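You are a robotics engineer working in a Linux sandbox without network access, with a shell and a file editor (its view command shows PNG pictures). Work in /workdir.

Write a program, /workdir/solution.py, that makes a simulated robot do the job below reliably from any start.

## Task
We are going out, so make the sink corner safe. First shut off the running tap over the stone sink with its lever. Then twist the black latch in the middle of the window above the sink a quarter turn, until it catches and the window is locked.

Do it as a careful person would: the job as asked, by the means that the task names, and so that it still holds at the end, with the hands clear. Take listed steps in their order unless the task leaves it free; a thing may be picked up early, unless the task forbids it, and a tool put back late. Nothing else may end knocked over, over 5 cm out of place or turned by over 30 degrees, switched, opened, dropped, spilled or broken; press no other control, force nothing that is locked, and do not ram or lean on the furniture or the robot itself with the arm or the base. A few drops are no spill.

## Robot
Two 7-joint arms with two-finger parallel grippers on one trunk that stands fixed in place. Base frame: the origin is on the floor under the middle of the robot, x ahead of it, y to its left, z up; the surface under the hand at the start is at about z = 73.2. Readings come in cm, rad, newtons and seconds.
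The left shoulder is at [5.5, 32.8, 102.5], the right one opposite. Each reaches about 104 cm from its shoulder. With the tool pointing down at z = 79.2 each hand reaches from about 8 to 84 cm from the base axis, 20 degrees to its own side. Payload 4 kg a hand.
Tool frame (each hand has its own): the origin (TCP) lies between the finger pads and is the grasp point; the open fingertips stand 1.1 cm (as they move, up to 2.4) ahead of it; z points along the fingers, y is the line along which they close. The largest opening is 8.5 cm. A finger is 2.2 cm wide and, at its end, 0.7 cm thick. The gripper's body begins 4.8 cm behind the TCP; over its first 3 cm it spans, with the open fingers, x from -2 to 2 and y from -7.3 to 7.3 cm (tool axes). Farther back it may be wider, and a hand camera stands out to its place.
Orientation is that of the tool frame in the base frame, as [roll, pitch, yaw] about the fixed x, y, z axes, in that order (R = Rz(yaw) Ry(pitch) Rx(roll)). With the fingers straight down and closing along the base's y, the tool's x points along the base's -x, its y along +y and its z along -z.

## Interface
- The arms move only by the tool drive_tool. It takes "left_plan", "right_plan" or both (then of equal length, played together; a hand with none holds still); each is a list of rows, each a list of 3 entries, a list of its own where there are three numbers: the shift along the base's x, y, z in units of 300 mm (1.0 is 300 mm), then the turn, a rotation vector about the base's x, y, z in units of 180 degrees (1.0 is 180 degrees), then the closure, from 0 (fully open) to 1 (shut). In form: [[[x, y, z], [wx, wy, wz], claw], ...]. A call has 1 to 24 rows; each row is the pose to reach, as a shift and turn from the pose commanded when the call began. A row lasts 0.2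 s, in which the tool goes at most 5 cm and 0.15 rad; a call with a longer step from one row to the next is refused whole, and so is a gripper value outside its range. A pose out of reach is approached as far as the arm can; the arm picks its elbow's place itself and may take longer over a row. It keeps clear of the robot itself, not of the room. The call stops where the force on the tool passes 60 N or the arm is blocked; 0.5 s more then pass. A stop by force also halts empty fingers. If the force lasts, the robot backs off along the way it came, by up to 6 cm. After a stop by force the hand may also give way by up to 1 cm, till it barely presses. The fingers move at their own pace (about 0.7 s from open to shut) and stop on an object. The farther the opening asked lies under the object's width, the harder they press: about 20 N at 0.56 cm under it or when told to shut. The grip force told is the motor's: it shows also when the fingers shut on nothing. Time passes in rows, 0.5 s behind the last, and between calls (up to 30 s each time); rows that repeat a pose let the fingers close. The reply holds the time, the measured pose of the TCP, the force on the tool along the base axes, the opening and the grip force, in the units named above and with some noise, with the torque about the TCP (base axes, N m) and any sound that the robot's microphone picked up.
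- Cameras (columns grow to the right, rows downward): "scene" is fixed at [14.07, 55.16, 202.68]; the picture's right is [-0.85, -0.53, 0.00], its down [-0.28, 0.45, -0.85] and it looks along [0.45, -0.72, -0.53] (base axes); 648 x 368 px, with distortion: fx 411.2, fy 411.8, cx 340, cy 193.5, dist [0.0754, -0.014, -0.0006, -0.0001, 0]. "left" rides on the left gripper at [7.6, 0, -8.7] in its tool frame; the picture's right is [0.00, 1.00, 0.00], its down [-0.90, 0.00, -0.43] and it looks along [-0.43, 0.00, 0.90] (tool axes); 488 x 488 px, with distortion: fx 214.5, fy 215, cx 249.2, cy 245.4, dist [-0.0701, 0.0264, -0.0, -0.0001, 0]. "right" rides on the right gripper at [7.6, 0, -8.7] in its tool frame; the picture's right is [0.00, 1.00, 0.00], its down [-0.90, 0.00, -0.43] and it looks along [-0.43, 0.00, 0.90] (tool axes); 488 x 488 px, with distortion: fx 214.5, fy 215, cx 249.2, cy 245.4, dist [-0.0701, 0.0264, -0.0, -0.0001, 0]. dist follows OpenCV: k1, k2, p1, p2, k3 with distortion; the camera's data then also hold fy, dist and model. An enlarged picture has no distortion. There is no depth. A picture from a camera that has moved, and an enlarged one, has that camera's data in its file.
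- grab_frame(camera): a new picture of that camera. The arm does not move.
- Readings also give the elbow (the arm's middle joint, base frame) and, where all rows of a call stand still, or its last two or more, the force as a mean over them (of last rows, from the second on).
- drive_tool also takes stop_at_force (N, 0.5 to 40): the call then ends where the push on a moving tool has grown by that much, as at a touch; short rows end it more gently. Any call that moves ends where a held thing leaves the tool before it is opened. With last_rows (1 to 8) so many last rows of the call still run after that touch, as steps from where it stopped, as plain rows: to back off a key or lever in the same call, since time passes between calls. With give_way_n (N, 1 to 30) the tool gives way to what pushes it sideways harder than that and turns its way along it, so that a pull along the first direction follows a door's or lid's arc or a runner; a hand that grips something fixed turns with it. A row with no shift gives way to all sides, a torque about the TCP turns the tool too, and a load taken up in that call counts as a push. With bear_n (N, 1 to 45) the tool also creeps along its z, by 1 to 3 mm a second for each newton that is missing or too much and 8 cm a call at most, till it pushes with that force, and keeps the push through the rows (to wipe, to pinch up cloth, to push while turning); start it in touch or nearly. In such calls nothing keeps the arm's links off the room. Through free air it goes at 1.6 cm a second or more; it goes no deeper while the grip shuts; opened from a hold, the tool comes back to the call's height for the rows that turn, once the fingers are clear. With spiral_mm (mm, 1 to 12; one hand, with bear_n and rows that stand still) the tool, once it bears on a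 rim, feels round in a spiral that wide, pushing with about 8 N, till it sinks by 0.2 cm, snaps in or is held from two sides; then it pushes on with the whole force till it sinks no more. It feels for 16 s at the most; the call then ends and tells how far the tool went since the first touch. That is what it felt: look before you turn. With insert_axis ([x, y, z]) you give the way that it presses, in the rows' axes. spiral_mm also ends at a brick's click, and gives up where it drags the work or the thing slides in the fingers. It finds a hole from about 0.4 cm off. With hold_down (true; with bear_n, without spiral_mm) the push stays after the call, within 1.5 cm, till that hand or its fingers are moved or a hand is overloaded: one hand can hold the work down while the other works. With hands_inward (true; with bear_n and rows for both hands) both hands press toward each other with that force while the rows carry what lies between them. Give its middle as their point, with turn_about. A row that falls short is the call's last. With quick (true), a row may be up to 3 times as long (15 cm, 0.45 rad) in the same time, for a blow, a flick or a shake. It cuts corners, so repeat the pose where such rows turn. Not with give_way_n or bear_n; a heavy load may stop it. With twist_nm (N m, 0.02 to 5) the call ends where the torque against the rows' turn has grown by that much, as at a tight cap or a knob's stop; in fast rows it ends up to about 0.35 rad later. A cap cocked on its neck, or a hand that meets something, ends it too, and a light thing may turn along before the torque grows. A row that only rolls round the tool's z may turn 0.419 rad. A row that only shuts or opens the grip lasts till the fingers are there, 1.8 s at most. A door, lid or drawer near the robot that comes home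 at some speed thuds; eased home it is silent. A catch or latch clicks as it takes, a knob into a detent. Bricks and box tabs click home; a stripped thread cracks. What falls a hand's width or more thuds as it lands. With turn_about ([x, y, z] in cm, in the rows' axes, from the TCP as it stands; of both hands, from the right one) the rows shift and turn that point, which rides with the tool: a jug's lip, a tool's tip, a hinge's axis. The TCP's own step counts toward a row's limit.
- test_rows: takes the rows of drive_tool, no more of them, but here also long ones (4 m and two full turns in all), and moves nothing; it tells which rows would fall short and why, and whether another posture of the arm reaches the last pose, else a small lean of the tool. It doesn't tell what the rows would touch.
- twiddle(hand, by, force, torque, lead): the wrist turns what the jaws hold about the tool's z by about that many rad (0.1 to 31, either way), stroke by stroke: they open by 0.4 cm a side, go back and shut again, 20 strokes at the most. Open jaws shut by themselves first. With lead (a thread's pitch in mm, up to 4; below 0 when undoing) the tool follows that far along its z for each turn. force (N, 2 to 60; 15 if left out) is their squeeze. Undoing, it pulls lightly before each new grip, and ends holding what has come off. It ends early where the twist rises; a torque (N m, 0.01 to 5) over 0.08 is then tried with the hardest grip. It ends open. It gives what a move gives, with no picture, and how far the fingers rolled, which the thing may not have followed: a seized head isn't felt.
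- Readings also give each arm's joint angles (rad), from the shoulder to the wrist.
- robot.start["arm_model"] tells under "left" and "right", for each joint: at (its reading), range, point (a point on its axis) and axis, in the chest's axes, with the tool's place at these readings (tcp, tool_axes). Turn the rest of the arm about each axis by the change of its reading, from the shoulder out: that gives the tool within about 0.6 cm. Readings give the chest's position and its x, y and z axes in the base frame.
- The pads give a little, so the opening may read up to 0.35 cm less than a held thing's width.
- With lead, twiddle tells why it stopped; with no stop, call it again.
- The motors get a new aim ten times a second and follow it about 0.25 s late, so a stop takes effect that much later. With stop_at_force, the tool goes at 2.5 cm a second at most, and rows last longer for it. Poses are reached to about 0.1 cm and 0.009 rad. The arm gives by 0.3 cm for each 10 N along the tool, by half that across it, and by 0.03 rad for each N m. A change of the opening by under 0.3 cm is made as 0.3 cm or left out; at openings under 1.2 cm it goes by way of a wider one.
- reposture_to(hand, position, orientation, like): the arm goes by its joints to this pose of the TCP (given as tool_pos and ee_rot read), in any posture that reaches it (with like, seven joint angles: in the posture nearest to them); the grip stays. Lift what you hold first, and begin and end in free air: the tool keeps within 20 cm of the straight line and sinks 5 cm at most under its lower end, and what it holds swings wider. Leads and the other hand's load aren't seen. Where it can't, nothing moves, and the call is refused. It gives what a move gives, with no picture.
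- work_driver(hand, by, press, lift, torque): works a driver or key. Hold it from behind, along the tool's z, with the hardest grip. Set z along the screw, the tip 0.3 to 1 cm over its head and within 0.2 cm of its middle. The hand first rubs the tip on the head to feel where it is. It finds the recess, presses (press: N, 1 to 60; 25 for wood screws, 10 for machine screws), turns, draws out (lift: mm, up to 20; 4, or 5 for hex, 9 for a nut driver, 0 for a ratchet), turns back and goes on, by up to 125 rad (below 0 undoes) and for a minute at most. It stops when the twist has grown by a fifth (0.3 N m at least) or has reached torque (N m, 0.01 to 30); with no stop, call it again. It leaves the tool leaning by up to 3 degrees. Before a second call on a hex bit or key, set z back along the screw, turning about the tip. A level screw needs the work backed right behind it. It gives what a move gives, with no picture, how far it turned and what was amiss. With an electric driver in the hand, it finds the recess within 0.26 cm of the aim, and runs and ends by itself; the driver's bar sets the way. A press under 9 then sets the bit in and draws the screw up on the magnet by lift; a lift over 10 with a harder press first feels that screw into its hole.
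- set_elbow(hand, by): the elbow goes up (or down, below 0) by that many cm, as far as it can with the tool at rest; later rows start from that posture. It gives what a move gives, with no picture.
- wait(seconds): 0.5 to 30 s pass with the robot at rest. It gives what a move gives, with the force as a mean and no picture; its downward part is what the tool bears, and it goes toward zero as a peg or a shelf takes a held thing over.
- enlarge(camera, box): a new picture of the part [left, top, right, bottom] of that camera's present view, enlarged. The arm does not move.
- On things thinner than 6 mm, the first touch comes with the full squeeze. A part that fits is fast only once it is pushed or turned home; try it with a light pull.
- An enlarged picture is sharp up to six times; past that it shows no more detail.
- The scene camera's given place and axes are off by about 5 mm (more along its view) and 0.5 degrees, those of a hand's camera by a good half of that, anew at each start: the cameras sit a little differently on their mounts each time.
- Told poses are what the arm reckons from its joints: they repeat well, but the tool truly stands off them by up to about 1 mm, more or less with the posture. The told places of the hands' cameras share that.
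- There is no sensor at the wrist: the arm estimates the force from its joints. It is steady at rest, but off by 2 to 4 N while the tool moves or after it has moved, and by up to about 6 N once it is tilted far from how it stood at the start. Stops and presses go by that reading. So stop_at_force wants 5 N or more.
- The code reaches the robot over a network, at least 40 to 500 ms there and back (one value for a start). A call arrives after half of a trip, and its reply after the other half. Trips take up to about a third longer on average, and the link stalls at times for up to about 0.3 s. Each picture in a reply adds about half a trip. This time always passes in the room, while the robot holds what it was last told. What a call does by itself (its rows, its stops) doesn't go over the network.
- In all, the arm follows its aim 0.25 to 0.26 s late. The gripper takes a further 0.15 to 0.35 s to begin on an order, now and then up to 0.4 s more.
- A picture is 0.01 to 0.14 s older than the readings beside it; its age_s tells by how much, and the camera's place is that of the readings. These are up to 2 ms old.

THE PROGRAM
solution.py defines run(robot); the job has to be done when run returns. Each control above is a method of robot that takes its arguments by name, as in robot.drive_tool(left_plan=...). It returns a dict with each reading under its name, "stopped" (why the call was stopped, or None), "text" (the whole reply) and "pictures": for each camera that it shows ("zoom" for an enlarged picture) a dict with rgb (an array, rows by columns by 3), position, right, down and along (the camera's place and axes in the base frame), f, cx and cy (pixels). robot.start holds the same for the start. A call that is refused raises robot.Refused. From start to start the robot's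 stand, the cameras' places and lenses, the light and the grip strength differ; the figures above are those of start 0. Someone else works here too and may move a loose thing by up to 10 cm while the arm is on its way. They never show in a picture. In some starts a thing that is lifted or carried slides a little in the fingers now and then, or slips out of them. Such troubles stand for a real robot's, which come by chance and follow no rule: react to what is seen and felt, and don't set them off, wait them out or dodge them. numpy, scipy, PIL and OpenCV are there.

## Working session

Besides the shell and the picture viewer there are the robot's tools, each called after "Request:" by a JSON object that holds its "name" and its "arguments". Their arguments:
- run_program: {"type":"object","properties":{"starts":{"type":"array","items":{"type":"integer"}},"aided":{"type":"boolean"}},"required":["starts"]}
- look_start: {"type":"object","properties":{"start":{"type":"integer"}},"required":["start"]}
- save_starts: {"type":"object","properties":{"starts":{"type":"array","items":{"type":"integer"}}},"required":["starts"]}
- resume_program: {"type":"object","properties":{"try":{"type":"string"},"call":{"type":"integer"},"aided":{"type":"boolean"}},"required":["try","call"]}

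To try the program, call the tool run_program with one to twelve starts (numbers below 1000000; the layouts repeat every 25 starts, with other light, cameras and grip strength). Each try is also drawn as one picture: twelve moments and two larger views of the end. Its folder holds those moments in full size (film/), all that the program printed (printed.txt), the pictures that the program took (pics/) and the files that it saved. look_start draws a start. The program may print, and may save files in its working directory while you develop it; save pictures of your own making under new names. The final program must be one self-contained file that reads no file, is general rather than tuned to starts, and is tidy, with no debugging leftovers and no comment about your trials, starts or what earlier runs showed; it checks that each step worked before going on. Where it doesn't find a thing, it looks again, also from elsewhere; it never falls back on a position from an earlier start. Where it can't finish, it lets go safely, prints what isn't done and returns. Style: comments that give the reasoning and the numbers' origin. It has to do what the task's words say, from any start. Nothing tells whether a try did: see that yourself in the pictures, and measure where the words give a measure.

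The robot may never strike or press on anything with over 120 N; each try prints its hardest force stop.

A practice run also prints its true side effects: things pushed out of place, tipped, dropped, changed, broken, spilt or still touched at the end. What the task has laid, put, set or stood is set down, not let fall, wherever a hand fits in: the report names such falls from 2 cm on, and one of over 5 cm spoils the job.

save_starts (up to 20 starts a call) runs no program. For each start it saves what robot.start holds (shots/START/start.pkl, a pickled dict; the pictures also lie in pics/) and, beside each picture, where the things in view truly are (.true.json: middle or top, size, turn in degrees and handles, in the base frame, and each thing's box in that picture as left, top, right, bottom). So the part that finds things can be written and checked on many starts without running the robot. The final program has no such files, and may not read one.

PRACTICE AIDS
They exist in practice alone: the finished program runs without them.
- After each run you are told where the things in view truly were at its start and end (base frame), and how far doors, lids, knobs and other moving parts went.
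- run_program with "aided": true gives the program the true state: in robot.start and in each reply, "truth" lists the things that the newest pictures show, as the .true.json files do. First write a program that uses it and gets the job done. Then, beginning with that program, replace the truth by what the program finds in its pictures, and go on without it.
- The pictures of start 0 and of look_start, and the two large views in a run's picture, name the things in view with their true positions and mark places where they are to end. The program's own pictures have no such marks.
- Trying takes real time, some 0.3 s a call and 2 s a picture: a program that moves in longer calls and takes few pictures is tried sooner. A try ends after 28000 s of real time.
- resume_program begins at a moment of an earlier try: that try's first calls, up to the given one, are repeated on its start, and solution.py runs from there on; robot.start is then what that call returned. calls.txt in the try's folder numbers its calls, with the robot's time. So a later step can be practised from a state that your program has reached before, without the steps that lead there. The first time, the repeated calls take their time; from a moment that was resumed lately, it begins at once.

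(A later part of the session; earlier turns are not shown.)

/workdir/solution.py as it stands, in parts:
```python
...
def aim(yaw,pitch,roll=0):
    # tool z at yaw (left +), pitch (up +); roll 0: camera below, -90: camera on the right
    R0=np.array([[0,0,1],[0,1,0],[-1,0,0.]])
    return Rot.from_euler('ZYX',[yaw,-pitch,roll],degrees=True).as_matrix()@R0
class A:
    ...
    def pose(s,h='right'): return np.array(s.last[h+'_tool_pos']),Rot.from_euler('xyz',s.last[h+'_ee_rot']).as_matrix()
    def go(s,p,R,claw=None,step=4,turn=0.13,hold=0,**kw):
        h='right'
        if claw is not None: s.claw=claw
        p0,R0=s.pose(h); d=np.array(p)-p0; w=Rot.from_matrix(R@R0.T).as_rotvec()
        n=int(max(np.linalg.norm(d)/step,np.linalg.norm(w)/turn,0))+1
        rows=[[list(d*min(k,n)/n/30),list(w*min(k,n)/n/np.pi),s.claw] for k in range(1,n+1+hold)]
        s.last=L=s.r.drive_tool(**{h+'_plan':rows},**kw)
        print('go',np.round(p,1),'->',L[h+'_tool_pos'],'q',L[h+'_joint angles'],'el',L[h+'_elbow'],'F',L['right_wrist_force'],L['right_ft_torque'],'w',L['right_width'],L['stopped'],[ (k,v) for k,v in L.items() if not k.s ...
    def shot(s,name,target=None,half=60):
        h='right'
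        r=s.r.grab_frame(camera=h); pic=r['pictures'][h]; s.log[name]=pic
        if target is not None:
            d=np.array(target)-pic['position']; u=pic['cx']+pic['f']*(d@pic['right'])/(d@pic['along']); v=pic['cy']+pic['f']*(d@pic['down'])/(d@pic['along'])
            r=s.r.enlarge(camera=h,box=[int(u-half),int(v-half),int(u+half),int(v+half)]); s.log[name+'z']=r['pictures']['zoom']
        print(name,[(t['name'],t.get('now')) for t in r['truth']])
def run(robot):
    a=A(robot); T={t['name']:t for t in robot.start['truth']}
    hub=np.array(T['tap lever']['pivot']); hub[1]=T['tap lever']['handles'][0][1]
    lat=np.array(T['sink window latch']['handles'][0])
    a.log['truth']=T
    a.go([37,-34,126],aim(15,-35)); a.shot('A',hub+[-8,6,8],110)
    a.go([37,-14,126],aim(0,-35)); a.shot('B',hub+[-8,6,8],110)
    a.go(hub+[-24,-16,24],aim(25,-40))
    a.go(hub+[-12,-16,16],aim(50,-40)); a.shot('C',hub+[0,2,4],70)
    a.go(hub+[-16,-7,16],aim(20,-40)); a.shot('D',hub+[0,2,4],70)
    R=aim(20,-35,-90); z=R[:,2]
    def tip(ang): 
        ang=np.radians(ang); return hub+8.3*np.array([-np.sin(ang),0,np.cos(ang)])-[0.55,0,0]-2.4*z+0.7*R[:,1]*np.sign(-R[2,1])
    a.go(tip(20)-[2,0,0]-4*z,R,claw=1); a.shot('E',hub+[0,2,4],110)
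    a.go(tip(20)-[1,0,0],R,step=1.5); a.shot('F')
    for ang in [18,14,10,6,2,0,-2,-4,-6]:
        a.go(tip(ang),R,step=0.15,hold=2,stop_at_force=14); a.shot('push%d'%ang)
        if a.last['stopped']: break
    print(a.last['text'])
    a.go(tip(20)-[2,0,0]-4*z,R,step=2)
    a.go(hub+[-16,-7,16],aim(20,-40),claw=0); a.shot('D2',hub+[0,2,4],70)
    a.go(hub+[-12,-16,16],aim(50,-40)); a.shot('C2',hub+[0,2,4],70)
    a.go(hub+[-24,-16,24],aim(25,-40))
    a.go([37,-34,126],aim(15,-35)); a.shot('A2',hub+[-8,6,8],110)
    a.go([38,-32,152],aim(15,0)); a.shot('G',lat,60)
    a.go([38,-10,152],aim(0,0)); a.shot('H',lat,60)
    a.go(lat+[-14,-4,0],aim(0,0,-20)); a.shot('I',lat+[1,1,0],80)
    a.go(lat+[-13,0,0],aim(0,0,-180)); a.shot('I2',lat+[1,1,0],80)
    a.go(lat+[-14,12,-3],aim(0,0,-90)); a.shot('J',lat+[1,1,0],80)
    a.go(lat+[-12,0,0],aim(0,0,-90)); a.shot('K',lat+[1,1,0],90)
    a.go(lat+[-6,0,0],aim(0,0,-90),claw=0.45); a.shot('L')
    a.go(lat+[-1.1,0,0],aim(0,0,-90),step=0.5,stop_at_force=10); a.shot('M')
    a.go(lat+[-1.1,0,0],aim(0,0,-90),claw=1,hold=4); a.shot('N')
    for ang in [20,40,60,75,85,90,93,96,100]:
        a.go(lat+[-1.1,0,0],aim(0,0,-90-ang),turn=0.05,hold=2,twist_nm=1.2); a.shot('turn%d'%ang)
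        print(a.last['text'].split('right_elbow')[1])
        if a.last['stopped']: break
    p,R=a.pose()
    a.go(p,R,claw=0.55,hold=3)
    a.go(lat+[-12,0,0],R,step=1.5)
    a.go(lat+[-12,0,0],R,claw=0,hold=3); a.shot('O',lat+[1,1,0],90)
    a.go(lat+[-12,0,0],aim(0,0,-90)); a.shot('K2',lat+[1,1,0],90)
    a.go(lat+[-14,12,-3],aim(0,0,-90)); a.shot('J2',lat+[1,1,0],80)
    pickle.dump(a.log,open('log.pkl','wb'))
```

View /workdir/m.png

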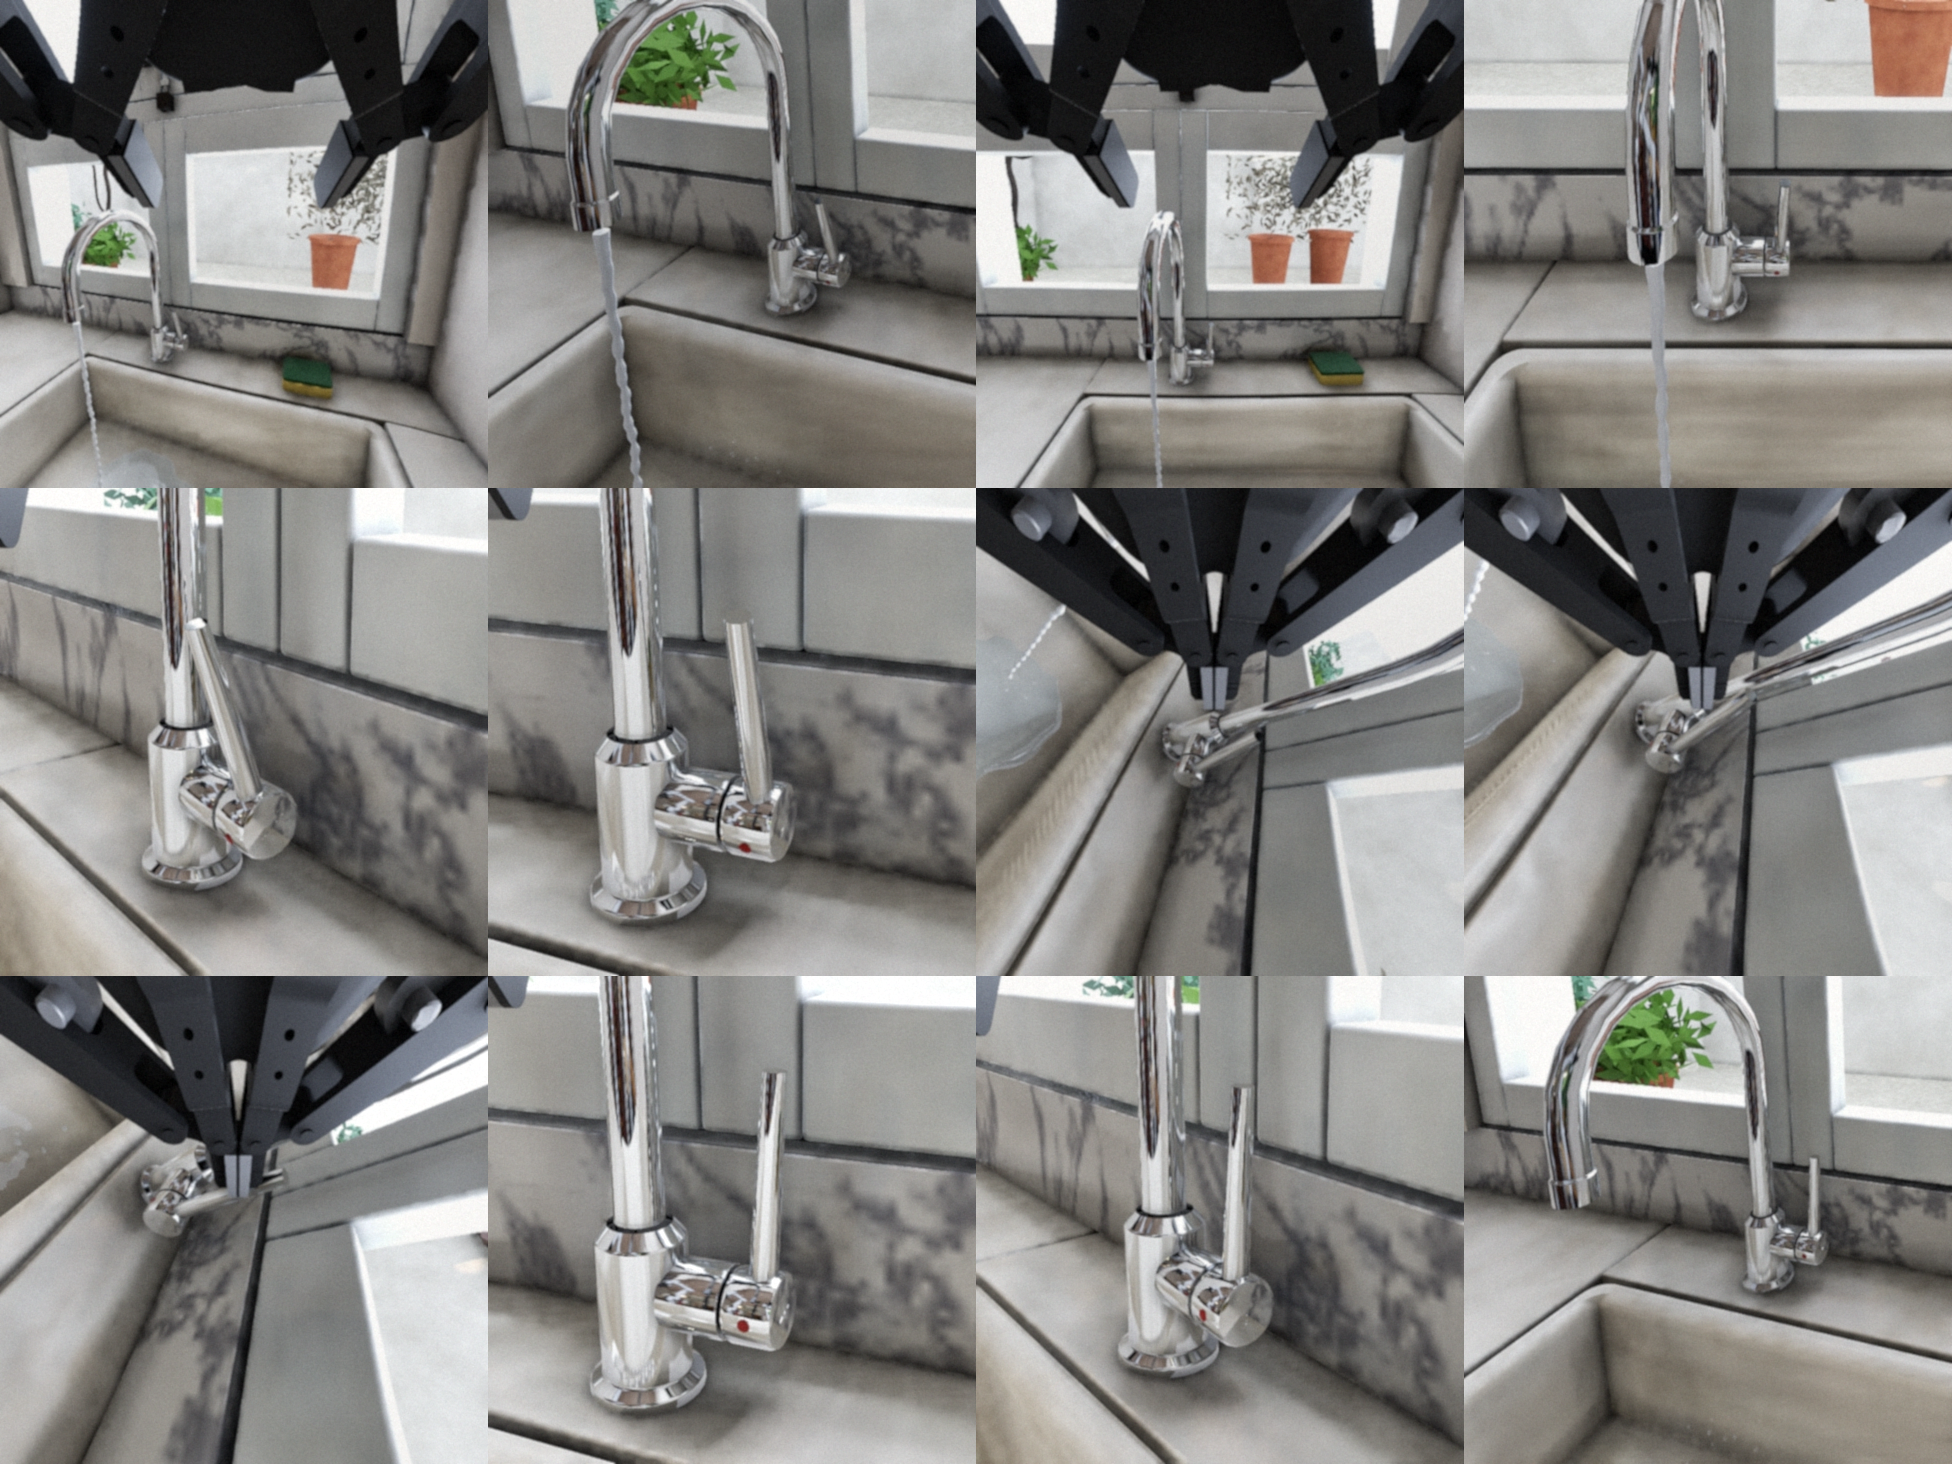

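View /workdir/m2.png

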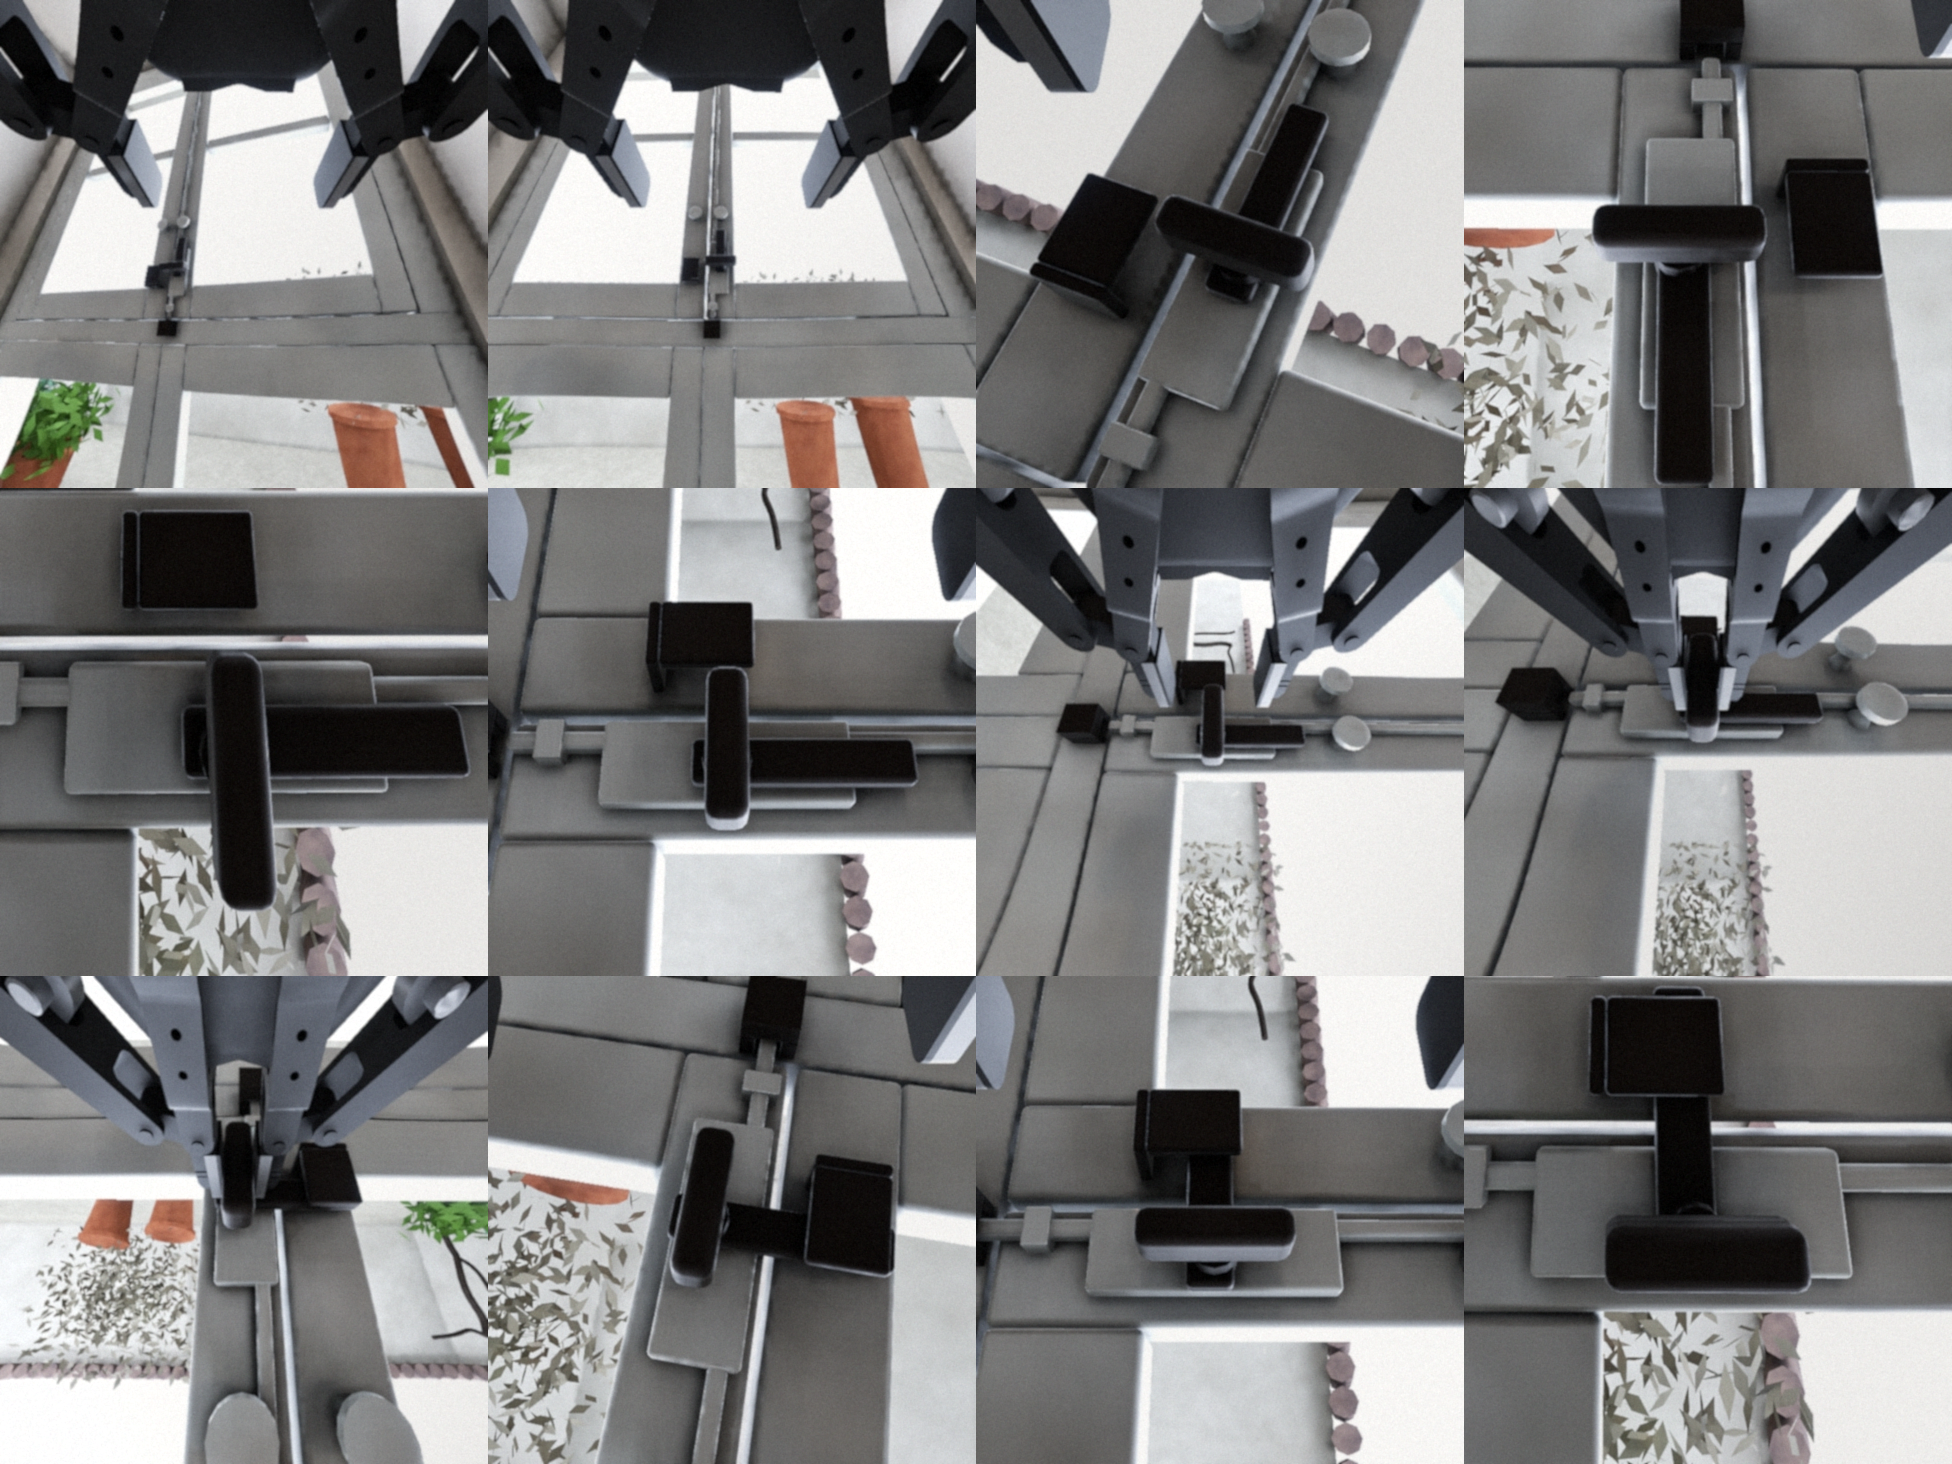

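```bash
cd /workdir; python - <<'EOF'
s=open('solution.py').read()
s=s[:s.index('def run(robot)')]+'''
def run(robot):
    a=A(robot); T={t['name']:t for t in robot.start['truth']}
    hub=np.array(T['tap lever']['pivot']); hub[1]=T['tap lever']['handles'][0][1]
    tap=hub+[0,6.5,0]
    lat=np.array(T['sink window latch']['handles'][0])-[1,0,0]
    a.log['truth']=T
    a.go([37,-34,126],aim(25,-35)); a.shot('A')
    a.go([37,-16,126],aim(5,-35)); a.shot('B')
    a.go(tap+[-27,-22,30],aim(30,-40)); a.shot('S',tap+[-15,0,8],100)
    a.go(tap+[-13,-19,16],aim(40,-40)); a.shot('C',hub+[0,2,4],70)
    a.go(tap+[-16,-13.5,16],aim(20,-40)); a.shot('D',hub+[0,2,4],70)
    R=aim(20,-35,-90); z=R[:,2]
    def tip(ang): 
        ang=np.radians(ang); return hub+8.3*np.array([-np.sin(ang),0,np.cos(ang)])-[0.55,0,0]-2.4*z+0.7*R[:,1]*np.sign(-R[2,1])
    a.go(tip(20)-[2,0,0]-4*z,R,claw=1)
    a.go(tip(20)-[1,0,0],R,step=1.5)
    a.go(tip(4),R,step=0.2,stop_at_force=16)
    a.go(tip(-12),R,step=0.12,stop_at_force=12)
    print(a.last['text'])
    a.go(tip(20)-[2,0,0]-4*z,R,step=2)
    a.go(tap+[-16,-13.5,16],aim(20,-40),claw=0); a.shot('D2',hub+[0,2,4],70)
    a.go(tap+[-13,-19,16],aim(40,-40)); a.shot('C2',hub+[0,2,4],70)
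    a.go(tap+[-27,-22,30],aim(30,-40)); a.shot('S2',tap+[-15,0,8],100)
    a.go(tap+[-26,-22,55],aim(20,0)); a.shot('G')
    a.go(tap+[-24,-6,60],aim(0,0)); a.shot('H')
    a.go(lat+[-12,0,0],aim(0,0,0)); a.shot('I',lat+[1,1,0],100)
    a.go(lat+[-12,0,0],aim(0,0,-90)); a.shot('K',lat+[1,1,0],100)
    a.go(lat+[-12,0,0],aim(0,0,-180)); a.shot('I2',lat+[1,1,0],100)
    a.go(lat+[-12,9,0],aim(0,0,-90)); a.shot('J',lat+[1,1,0],100)
    a.go(lat+[-6,0,0],aim(0,0,-90),claw=0.45)
    a.go(lat+[-0.1,0,0],aim(0,0,-90),step=0.5,stop_at_force=10)
    a.go(lat+[-0.1,0,0],aim(0,0,-90),claw=1,hold=4)
    for ang in [80,96]:
        a.go(lat+[-0.1,0,0],aim(0,0,-90-ang),turn=0.08 if ang<90 else 0.02,hold=2,twist_nm=0.6)
        print(a.last['text'])
    p,R=a.pose()
    a.go(p,R,claw=0.55,hold=3)
    a.go(lat+[-12,0,0],R,step=1.5)
    a.go(lat+[-12,0,0],aim(0,0,-180),claw=0,hold=3); a.shot('O',lat+[1,1,0],100)
    a.go(lat+[-12,9,0],aim(0,0,-90)); a.shot('J2',lat+[1,1,0],100)
    pickle.dump(a.log,open('log.pkl','wb'))
'''
open('solution.py','w').write(s)
EOF
```

```text
(no output)
```

Request:
{"name": "run_program", "arguments": {"starts": [1,2,3,4,5,6,7,8,9,10,11,12], "aided": true}}

```text
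start 1: the program ran to its end; ended at 87 s after 56 calls; force stops 0; side effects: none; picture: runs/004_start1/film.png
truly, at the start (base frame, cm): tap lever middle [65.3, -23.0, 95.0], turned to 20.0 degrees (shut 0.0, open 40.0); sink window latch middle [69.1, -19.9, 160.2], turned to 90.0 degrees (shut 0.0, open 90.0); mixer tap spout middle [58.2, -17.0, 115.2], turned to 0.0 degrees (shut 0.0, open 60.0); sponge middle [66.5, -51.0, 89.8]
truly, at the end (base frame, cm): tap lever middle [66.0, -23.0, 95.1], turned to -0.0 degrees (shut 0.0, open 40.0); sink window latch middle [69.1, -18.8, 158.9], turned to 0.1 degrees (shut 0.0, open 90.0); sink window lower locking rod middle [71.4, -18.5, 150.6], slid to 0.0 (shut -0.1, open 2.8); mixer tap spout middle [58.2, -17.0, 115.2], turned to 0.0 degrees (shut 0.0, open 60.0)
truly, parts that move: tap lever turns from 0 (shut) to 40 (open) degrees: 20 at the start, -0 to 20 on the way, -0 at the end; sink window latch turns from 0 (shut) to 90 (open) degrees: 90 at the start, 0.1 to 90 on the way, 0.1 at the end; mixer tap spout turns from 0 (shut) to 60 (open) degrees: 0 at the start, 0 to 0 on the way, 0 at the end; sink window lower locking rod slides from -1 (shut) to 28 (open) mm: 26 at the start, 0 to 26 on the way, 0 at the end
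9
right_joint angles: [-1.88, -0.279, -1.71, 0.958, -0.314, 0.552, -0.188]
right_elbow: [8.49, -21.01, 142.81]
right joints allow a turn about the tool's z of: [3.142, -3.665]
chest position: [0.01, -0.01, 102.48]
chest axes: [[1.0, 0.0, -0.0001], [0.0, 1.0, 0.0], [0.0001, 0.0, 1.0]]
go [ 66.4 -20.  159. ] -> [66.41, -20.02, 158.86] q [-1.89, -0.269, -1.744, 0.956, -0.269, 0.55, -0.035] el [8.5, -21.41, 142.9] F [1.9, -0.2, -0.9] [0.01, 0.31, -0.09] w 1.6 stopped in row 13 (right hand): the torque grew by the amount asked; the commanded pose is now the measured one [('t', 75.4)]
t: 75.4
left_tool_pos: [37.38, 33.55, 112.94]
left_ee_rot: [3.142, 0.0, 3.141]
left_wrist_force: [0.7, -0.7, 0.4]
left_ft_torque: [0.12, 0.07, -0.06]
left_width: 8.53
left_finger_force: 0.0
left_joint angles: [-1.861, -0.257, -1.454, 1.567, -0.255, 1.604, -2.738]
left_elbow: [8.19, 21.82, 142.99]
right_tool_pos: [66.41, -20.02, 158.86]
right_ee_rot: [2.88, -1.567, 0.263]
right_wrist_force: [1.9, -0.2, -0.9]
right_ft_torque: [0.01, 0.31, -0.09]
right_width: 1.6
right_finger_force: 43.1
right_joint angles: [-1.89, -0.269, -1.744, 0.956, -0.269, 0.55, -0.035]
right_elbow: [8.5, -21.41, 142.9]
right joints allow a turn about the tool's z of: [3.491, -3.491]
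chest position: [0.01, -0.01, 102.48]
chest axes: [[1.0, 0.0, -0.0001], [0.0, 1.0, 0.0], [0.0001, 0.0, 1.0]]
stopped in row 13 (right hand): the torque grew by the amount asked; the commanded pose is now the measured one
go [ 66.4 -20.  158.9] -> [66.41, -20.02, 158.85] q [-1.892, -0.269, -1.745, 0.956, -0.269, 0.55, -0.035] el [8.5, -21.41, 142.9] F [1.1, 0.9, -0.5] [-0.16, -0.18, -0.49] w 3.88 None [('t', 77.6)]
go [ 54.5 -20.  159. ] -> [54.5, -20.0, 159.02] q [-0.916, -0.316, -0.859, 1.19, -0.157, 0.581, -0.106] el [-2.91, -22.7, 142.31] F [2.6, 0.0, -0.5] [-0.15, -0.03, -0.26] w 3.88 None [('t', 80.0)]
go [ 54.5 -20.  159. ] -> [54.49, -20.0, 159.03] q [-0.925, -0.325, -0.862, 1.199, -0.155, 0.569, -0.112] el [-2.99, -22.41, 142.21] F [2.6, -0.4, -1.8] [-0.21, -0.32, -0.09] w 8.53 None [('t', 81.6)]
O [('tap lever', -0.0), ('sink window latch', 0.1), ('sink window lower locking rod', 0.0), ('mixer tap spout', 0.0)]
go [ 54.5 -11.  159. ] -> [54.47, -10.93, 158.98] q [-1.361, -0.572, -0.93, 1.072, -0.703, 0.754, -1.522] el [0.41, -10.51, 137.62] F [2.0, -0.2, -1.2] [-0.11, -0.17, -0.3] w 8.53 None [('t', 85.9)]
J2 [('tap lever', -0.0), ('sink window latch', 0.1), ('sink window lower locking rod', 0.0), ('mixer tap spout', 0.0)]

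start 2: the program ran to its end; ended at 87 s after 56 calls; force stops 0; side effects: none; picture: runs/004_start2/film.png
truly, at the start (base frame, cm): tap lever middle [65.3, -18.0, 95.0], turned to 20.0 degrees (shut 0.0, open 40.0); sink window latch middle [69.1, -14.9, 160.2], turned to 90.0 degrees (shut 0.0, open 90.0); mixer tap spout middle [58.2, -12.0, 115.2], turned to 0.0 degrees (shut 0.0, open 60.0); sponge middle [66.5, -46.0, 89.8]
truly, at the end (base frame, cm): tap lever middle [66.0, -18.0, 95.1], turned to -0.0 degrees (shut 0.0, open 40.0); sink window latch middle [69.1, -13.8, 158.9], turned to 0.1 degrees (shut 0.0, open 90.0); sink window lower locking rod middle [71.4, -13.5, 150.6], slid to 0.0 (shut -0.1, open 2.8); mixer tap spout middle [58.2, -12.0, 115.2], turned to -0.0 degrees (shut 0.0, open 60.0)
truly, parts that move: tap lever turns from 0 (shut) to 40 (open) degrees: 20 at the start, -0 to 20 on the way, -0 at the end; sink window latch turns from 0 (shut) to 90 (open) degrees: 90 at the start, 0 to 90 on the way, 0.1 at the end; mixer tap spout turns from 0 (shut) to 60 (open) degrees: 0 at the start, 0 to 0 on the way, -0 at the end; sink window lower locking rod slides from -1 (shut) to 28 (open) mm: 26 at the start, 0 to 26 on the way, 0 at the end
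nt angles: [-1.887, -0.342, -1.756, 0.876, -0.197, 0.595, -0.354]
right_elbow: [9.3, -18.59, 141.9]
right joints allow a turn about the tool's z of: [3.142, -3.84]
chest position: [-0.03, 0.01, 102.48]
chest axes: [[1.0, 0.0, 0.0003], [0.0, 1.0, -0.0001], [-0.0003, 0.0001, 1.0]]
go [ 66.4 -15.  159. ] -> [66.29, -14.87, 159.24] q [-1.887, -0.333, -1.784, 0.883, -0.152, 0.585, -0.197] el [9.19, -18.89, 142.01] F [-1.8, -1.5, -0.1] [-0.17, -0.06, 0.07] w 1.59 stopped in row 13 (right hand): the torque grew by the amount asked; the commanded pose is now the measured one [('t', 75.9)]
t: 75.9
left_tool_pos: [37.34, 33.58, 112.93]
left_ee_rot: [-3.14, 0.0, -3.14]
left_wrist_force: [0.2, -1.3, 0.1]
left_ft_torque: [0.08, -0.07, 0.01]
left_width: 8.53
left_finger_force: 0.0
left_joint angles: [-1.862, -0.257, -1.454, 1.567, -0.255, 1.602, -2.74]
left_elbow: [8.18, 21.88, 143.0]
right_tool_pos: [66.29, -14.87, 159.24]
right_ee_rot: [0.48, -1.564, 2.66]
right_wrist_force: [-1.8, -1.5, -0.1]
right_ft_torque: [-0.17, -0.06, 0.07]
right_width: 1.59
right_finger_force: 37.7
right_joint angles: [-1.887, -0.333, -1.784, 0.883, -0.152, 0.585, -0.197]
right_elbow: [9.19, -18.89, 142.01]
right joints allow a turn about the tool's z of: [3.316, -3.665]
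chest position: [-0.01, 0.0, 102.48]
chest axes: [[1.0, 0.0, 0.0], [0.0, 1.0, 0.0], [0.0, 0.0, 1.0]]
stopped in row 13 (right hand): the torque grew by the amount asked; the commanded pose is now the measured one
go [ 66.3 -14.9 159.2] -> [66.35, -14.89, 159.19] q [-1.888, -0.333, -1.784, 0.883, -0.154, 0.585, -0.197] el [9.19, -18.89, 142.01] F [-2.3, -0.8, -0.6] [-0.21, -0.32, 0.06] w 3.89 None [('t', 78.0)]
go [ 54.5 -15.  159. ] -> [54.53, -15.14, 159.04] q [-1.012, -0.332, -1.059, 1.14, 0.044, 0.599, -0.321] el [-2.29, -21.4, 142.1] F [-0.6, -1.3, -0.8] [-0.25, -0.29, 0.08] w 3.89 None [('t', 80.5)]
go [ 54.5 -15.  159. ] -> [54.42, -14.84, 159.0] q [-1.023, -0.333, -1.072, 1.129, 0.045, 0.616, -0.319] el [-2.19, -21.31, 142.1] F [-1.7, -1.2, -0.1] [-0.22, -0.28, 0.14] w 8.53 None [('t', 82.1)]
O [('tap lever', -0.0), ('sink window latch', 0.1), ('sink window lower locking rod', 0.0), ('mixer tap spout', -0.0)]
go [ 54.5  -6.  159. ] -> [54.47, -6.06, 158.98] q [-1.407, -0.593, -1.044, 0.96, -0.557, 0.791, -1.712] el [1.2, -9.48, 137.1] F [-1.9, -1.1, -0.4] [-0.23, -0.37, 0.26] w 8.53 None [('t', 86.5)]
J2 [('tap lever', -0.0), ('sink window latch', 0.1), ('sink window lower locking rod', 0.0), ('mixer tap spout', -0.0)]

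start 3: the program ran to its end; ended at 84 s after 56 calls; force stops 0; side effects: none; picture: runs/004_start3/film.png
truly, at the start (base frame, cm): tap lever middle [65.3, -13.0, 95.0], turned to 20.0 degrees (shut 0.0, open 40.0); sink window latch middle [69.1, -9.9, 160.2], turned to 90.0 degrees (shut 0.0, open 90.0); mixer tap spout middle [58.2, -7.0, 115.2], turned to 0.0 degrees (shut 0.0, open 60.0); sponge middle [66.5, -41.0, 89.8]
truly, at the end (base frame, cm): tap lever middle [66.0, -13.0, 95.1], turned to -0.0 degrees (shut 0.0, open 40.0); sink window latch middle [69.1, -8.8, 158.9], turned to 0.0 degrees (shut 0.0, open 90.0); sink window lower locking rod middle [71.4, -8.5, 150.6], slid to 0.0 (shut -0.1, open 2.8); mixer tap spout middle [58.2, -7.0, 115.2], turned to -0.0 degrees (shut 0.0, open 60.0)
truly, parts that move: tap lever turns from 0 (shut) to 40 (open) degrees: 20 at the start, -0 to 20 on the way, -0 at the end; sink window latch turns from 0 (shut) to 90 (open) degrees: 90 at the start, -0 to 90 on the way, 0 at the end; mixer tap spout turns from 0 (shut) to 60 (open) degrees: 0 at the start, 0 to 0 on the way, -0 at the end; sink window lower locking rod slides from -1 (shut) to 28 (open) mm: 26 at the start, -0 to 26 on the way, 0 at the end
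ght_finger_force: 28.6
right_joint angles: [-2.196, -0.857, -0.485, 0.798, -1.887, 1.229, -0.063]
right_elbow: [24.2, -6.69, 129.79]
right joints allow a turn about the tool's z of: [2.967, -3.491]
chest position: [-0.01, -0.01, 102.5]
chest axes: [[1.0, 0.0, 0.0001], [0.0, 1.0, 0.0], [-0.0001, 0.0, 1.0]]
go [ 66.4 -10.  159. ] -> [66.31, -10.03, 158.97] q [-2.197, -0.857, -0.482, 0.794, -1.885, 1.23, 0.11] el [24.3, -6.69, 129.81] F [0.2, 5.0, -1.2] [0.65, -0.12, -0.71] w 1.58 stopped in row 11 (right hand): the torque grew by the amount asked; the commanded pose is now the measured one [('t', 73.3)]
t: 73.3
left_tool_pos: [37.39, 33.52, 112.93]
left_ee_rot: [3.14, 0.0, 3.14]
left_wrist_force: [-1.3, 1.4, 1.5]
left_ft_torque: [-0.22, -0.29, 0.03]
left_width: 8.51
left_finger_force: 0.0
left_joint angles: [-1.861, -0.258, -1.454, 1.567, -0.255, 1.604, -2.738]
left_elbow: [8.19, 21.8, 142.99]
right_tool_pos: [66.31, -10.03, 158.97]
right_ee_rot: [2.131, -1.567, 1.011]
right_wrist_force: [0.2, 5.0, -1.2]
right_ft_torque: [0.65, -0.12, -0.71]
right_width: 1.58
right_finger_force: 28.1
right_joint angles: [-2.197, -0.857, -0.482, 0.794, -1.885, 1.23, 0.11]
right_elbow: [24.3, -6.69, 129.81]
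right joints allow a turn about the tool's z of: [3.142, -3.316]
chest position: [0.0, -0.01, 102.5]
chest axes: [[1.0, 0.0, 0.0], [0.0, 1.0, 0.0], [0.0, 0.0, 1.0]]
stopped in row 11 (right hand): the torque grew by the amount asked; the commanded pose is now the measured one
go [ 66.3 -10.  159. ] -> [66.31, -10.03, 158.97] q [-2.197, -0.857, -0.482, 0.794, -1.885, 1.23, 0.11] el [24.3, -6.69, 129.81] F [0.5, 4.5, -1.3] [0.41, 0.08, -0.66] w 3.89 None [('t', 75.4)]
go [ 54.5 -10.  159. ] -> [54.49, -10.0, 158.97] q [-1.943, -0.88, -0.295, 1.059, -1.796, 1.393, 0.253] el [17.31, -2.51, 129.2] F [0.6, 1.8, -0.6] [0.54, 0.19, -0.31] w 3.89 None [('t', 77.7)]
go [ 54.5 -10.  159. ] -> [54.54, -10.0, 159.08] q [-1.941, -0.881, -0.297, 1.063, -1.796, 1.386, 0.243] el [17.3, -2.4, 129.11] F [0.0, 1.4, -0.2] [0.42, 0.19, -0.19] w 8.51 None [('t', 79.2)]
O [('tap lever', -0.0), ('sink window latch', 0.0), ('sink window lower locking rod', 0.0), ('mixer tap spout', -0.0)]
go [ 54.5  -1.  159. ] -> [54.52, -1.03, 158.99] q [-1.873, -0.897, -0.318, 0.843, -1.67, 1.319, -1.578] el [15.29, -1.29, 128.59] F [0.3, 3.1, -1.8] [0.49, -0.14, -0.5] w 8.51 None [('t', 83.1)]
J2 [('tap lever', -0.0), ('sink window latch', 0.0), ('sink window lower locking rod', 0.0), ('mixer tap spout', -0.0)]

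start 4: the program ran to its end; ended at 87 s after 56 calls; force stops 0; side effects: none; picture: runs/004_start4/film.png
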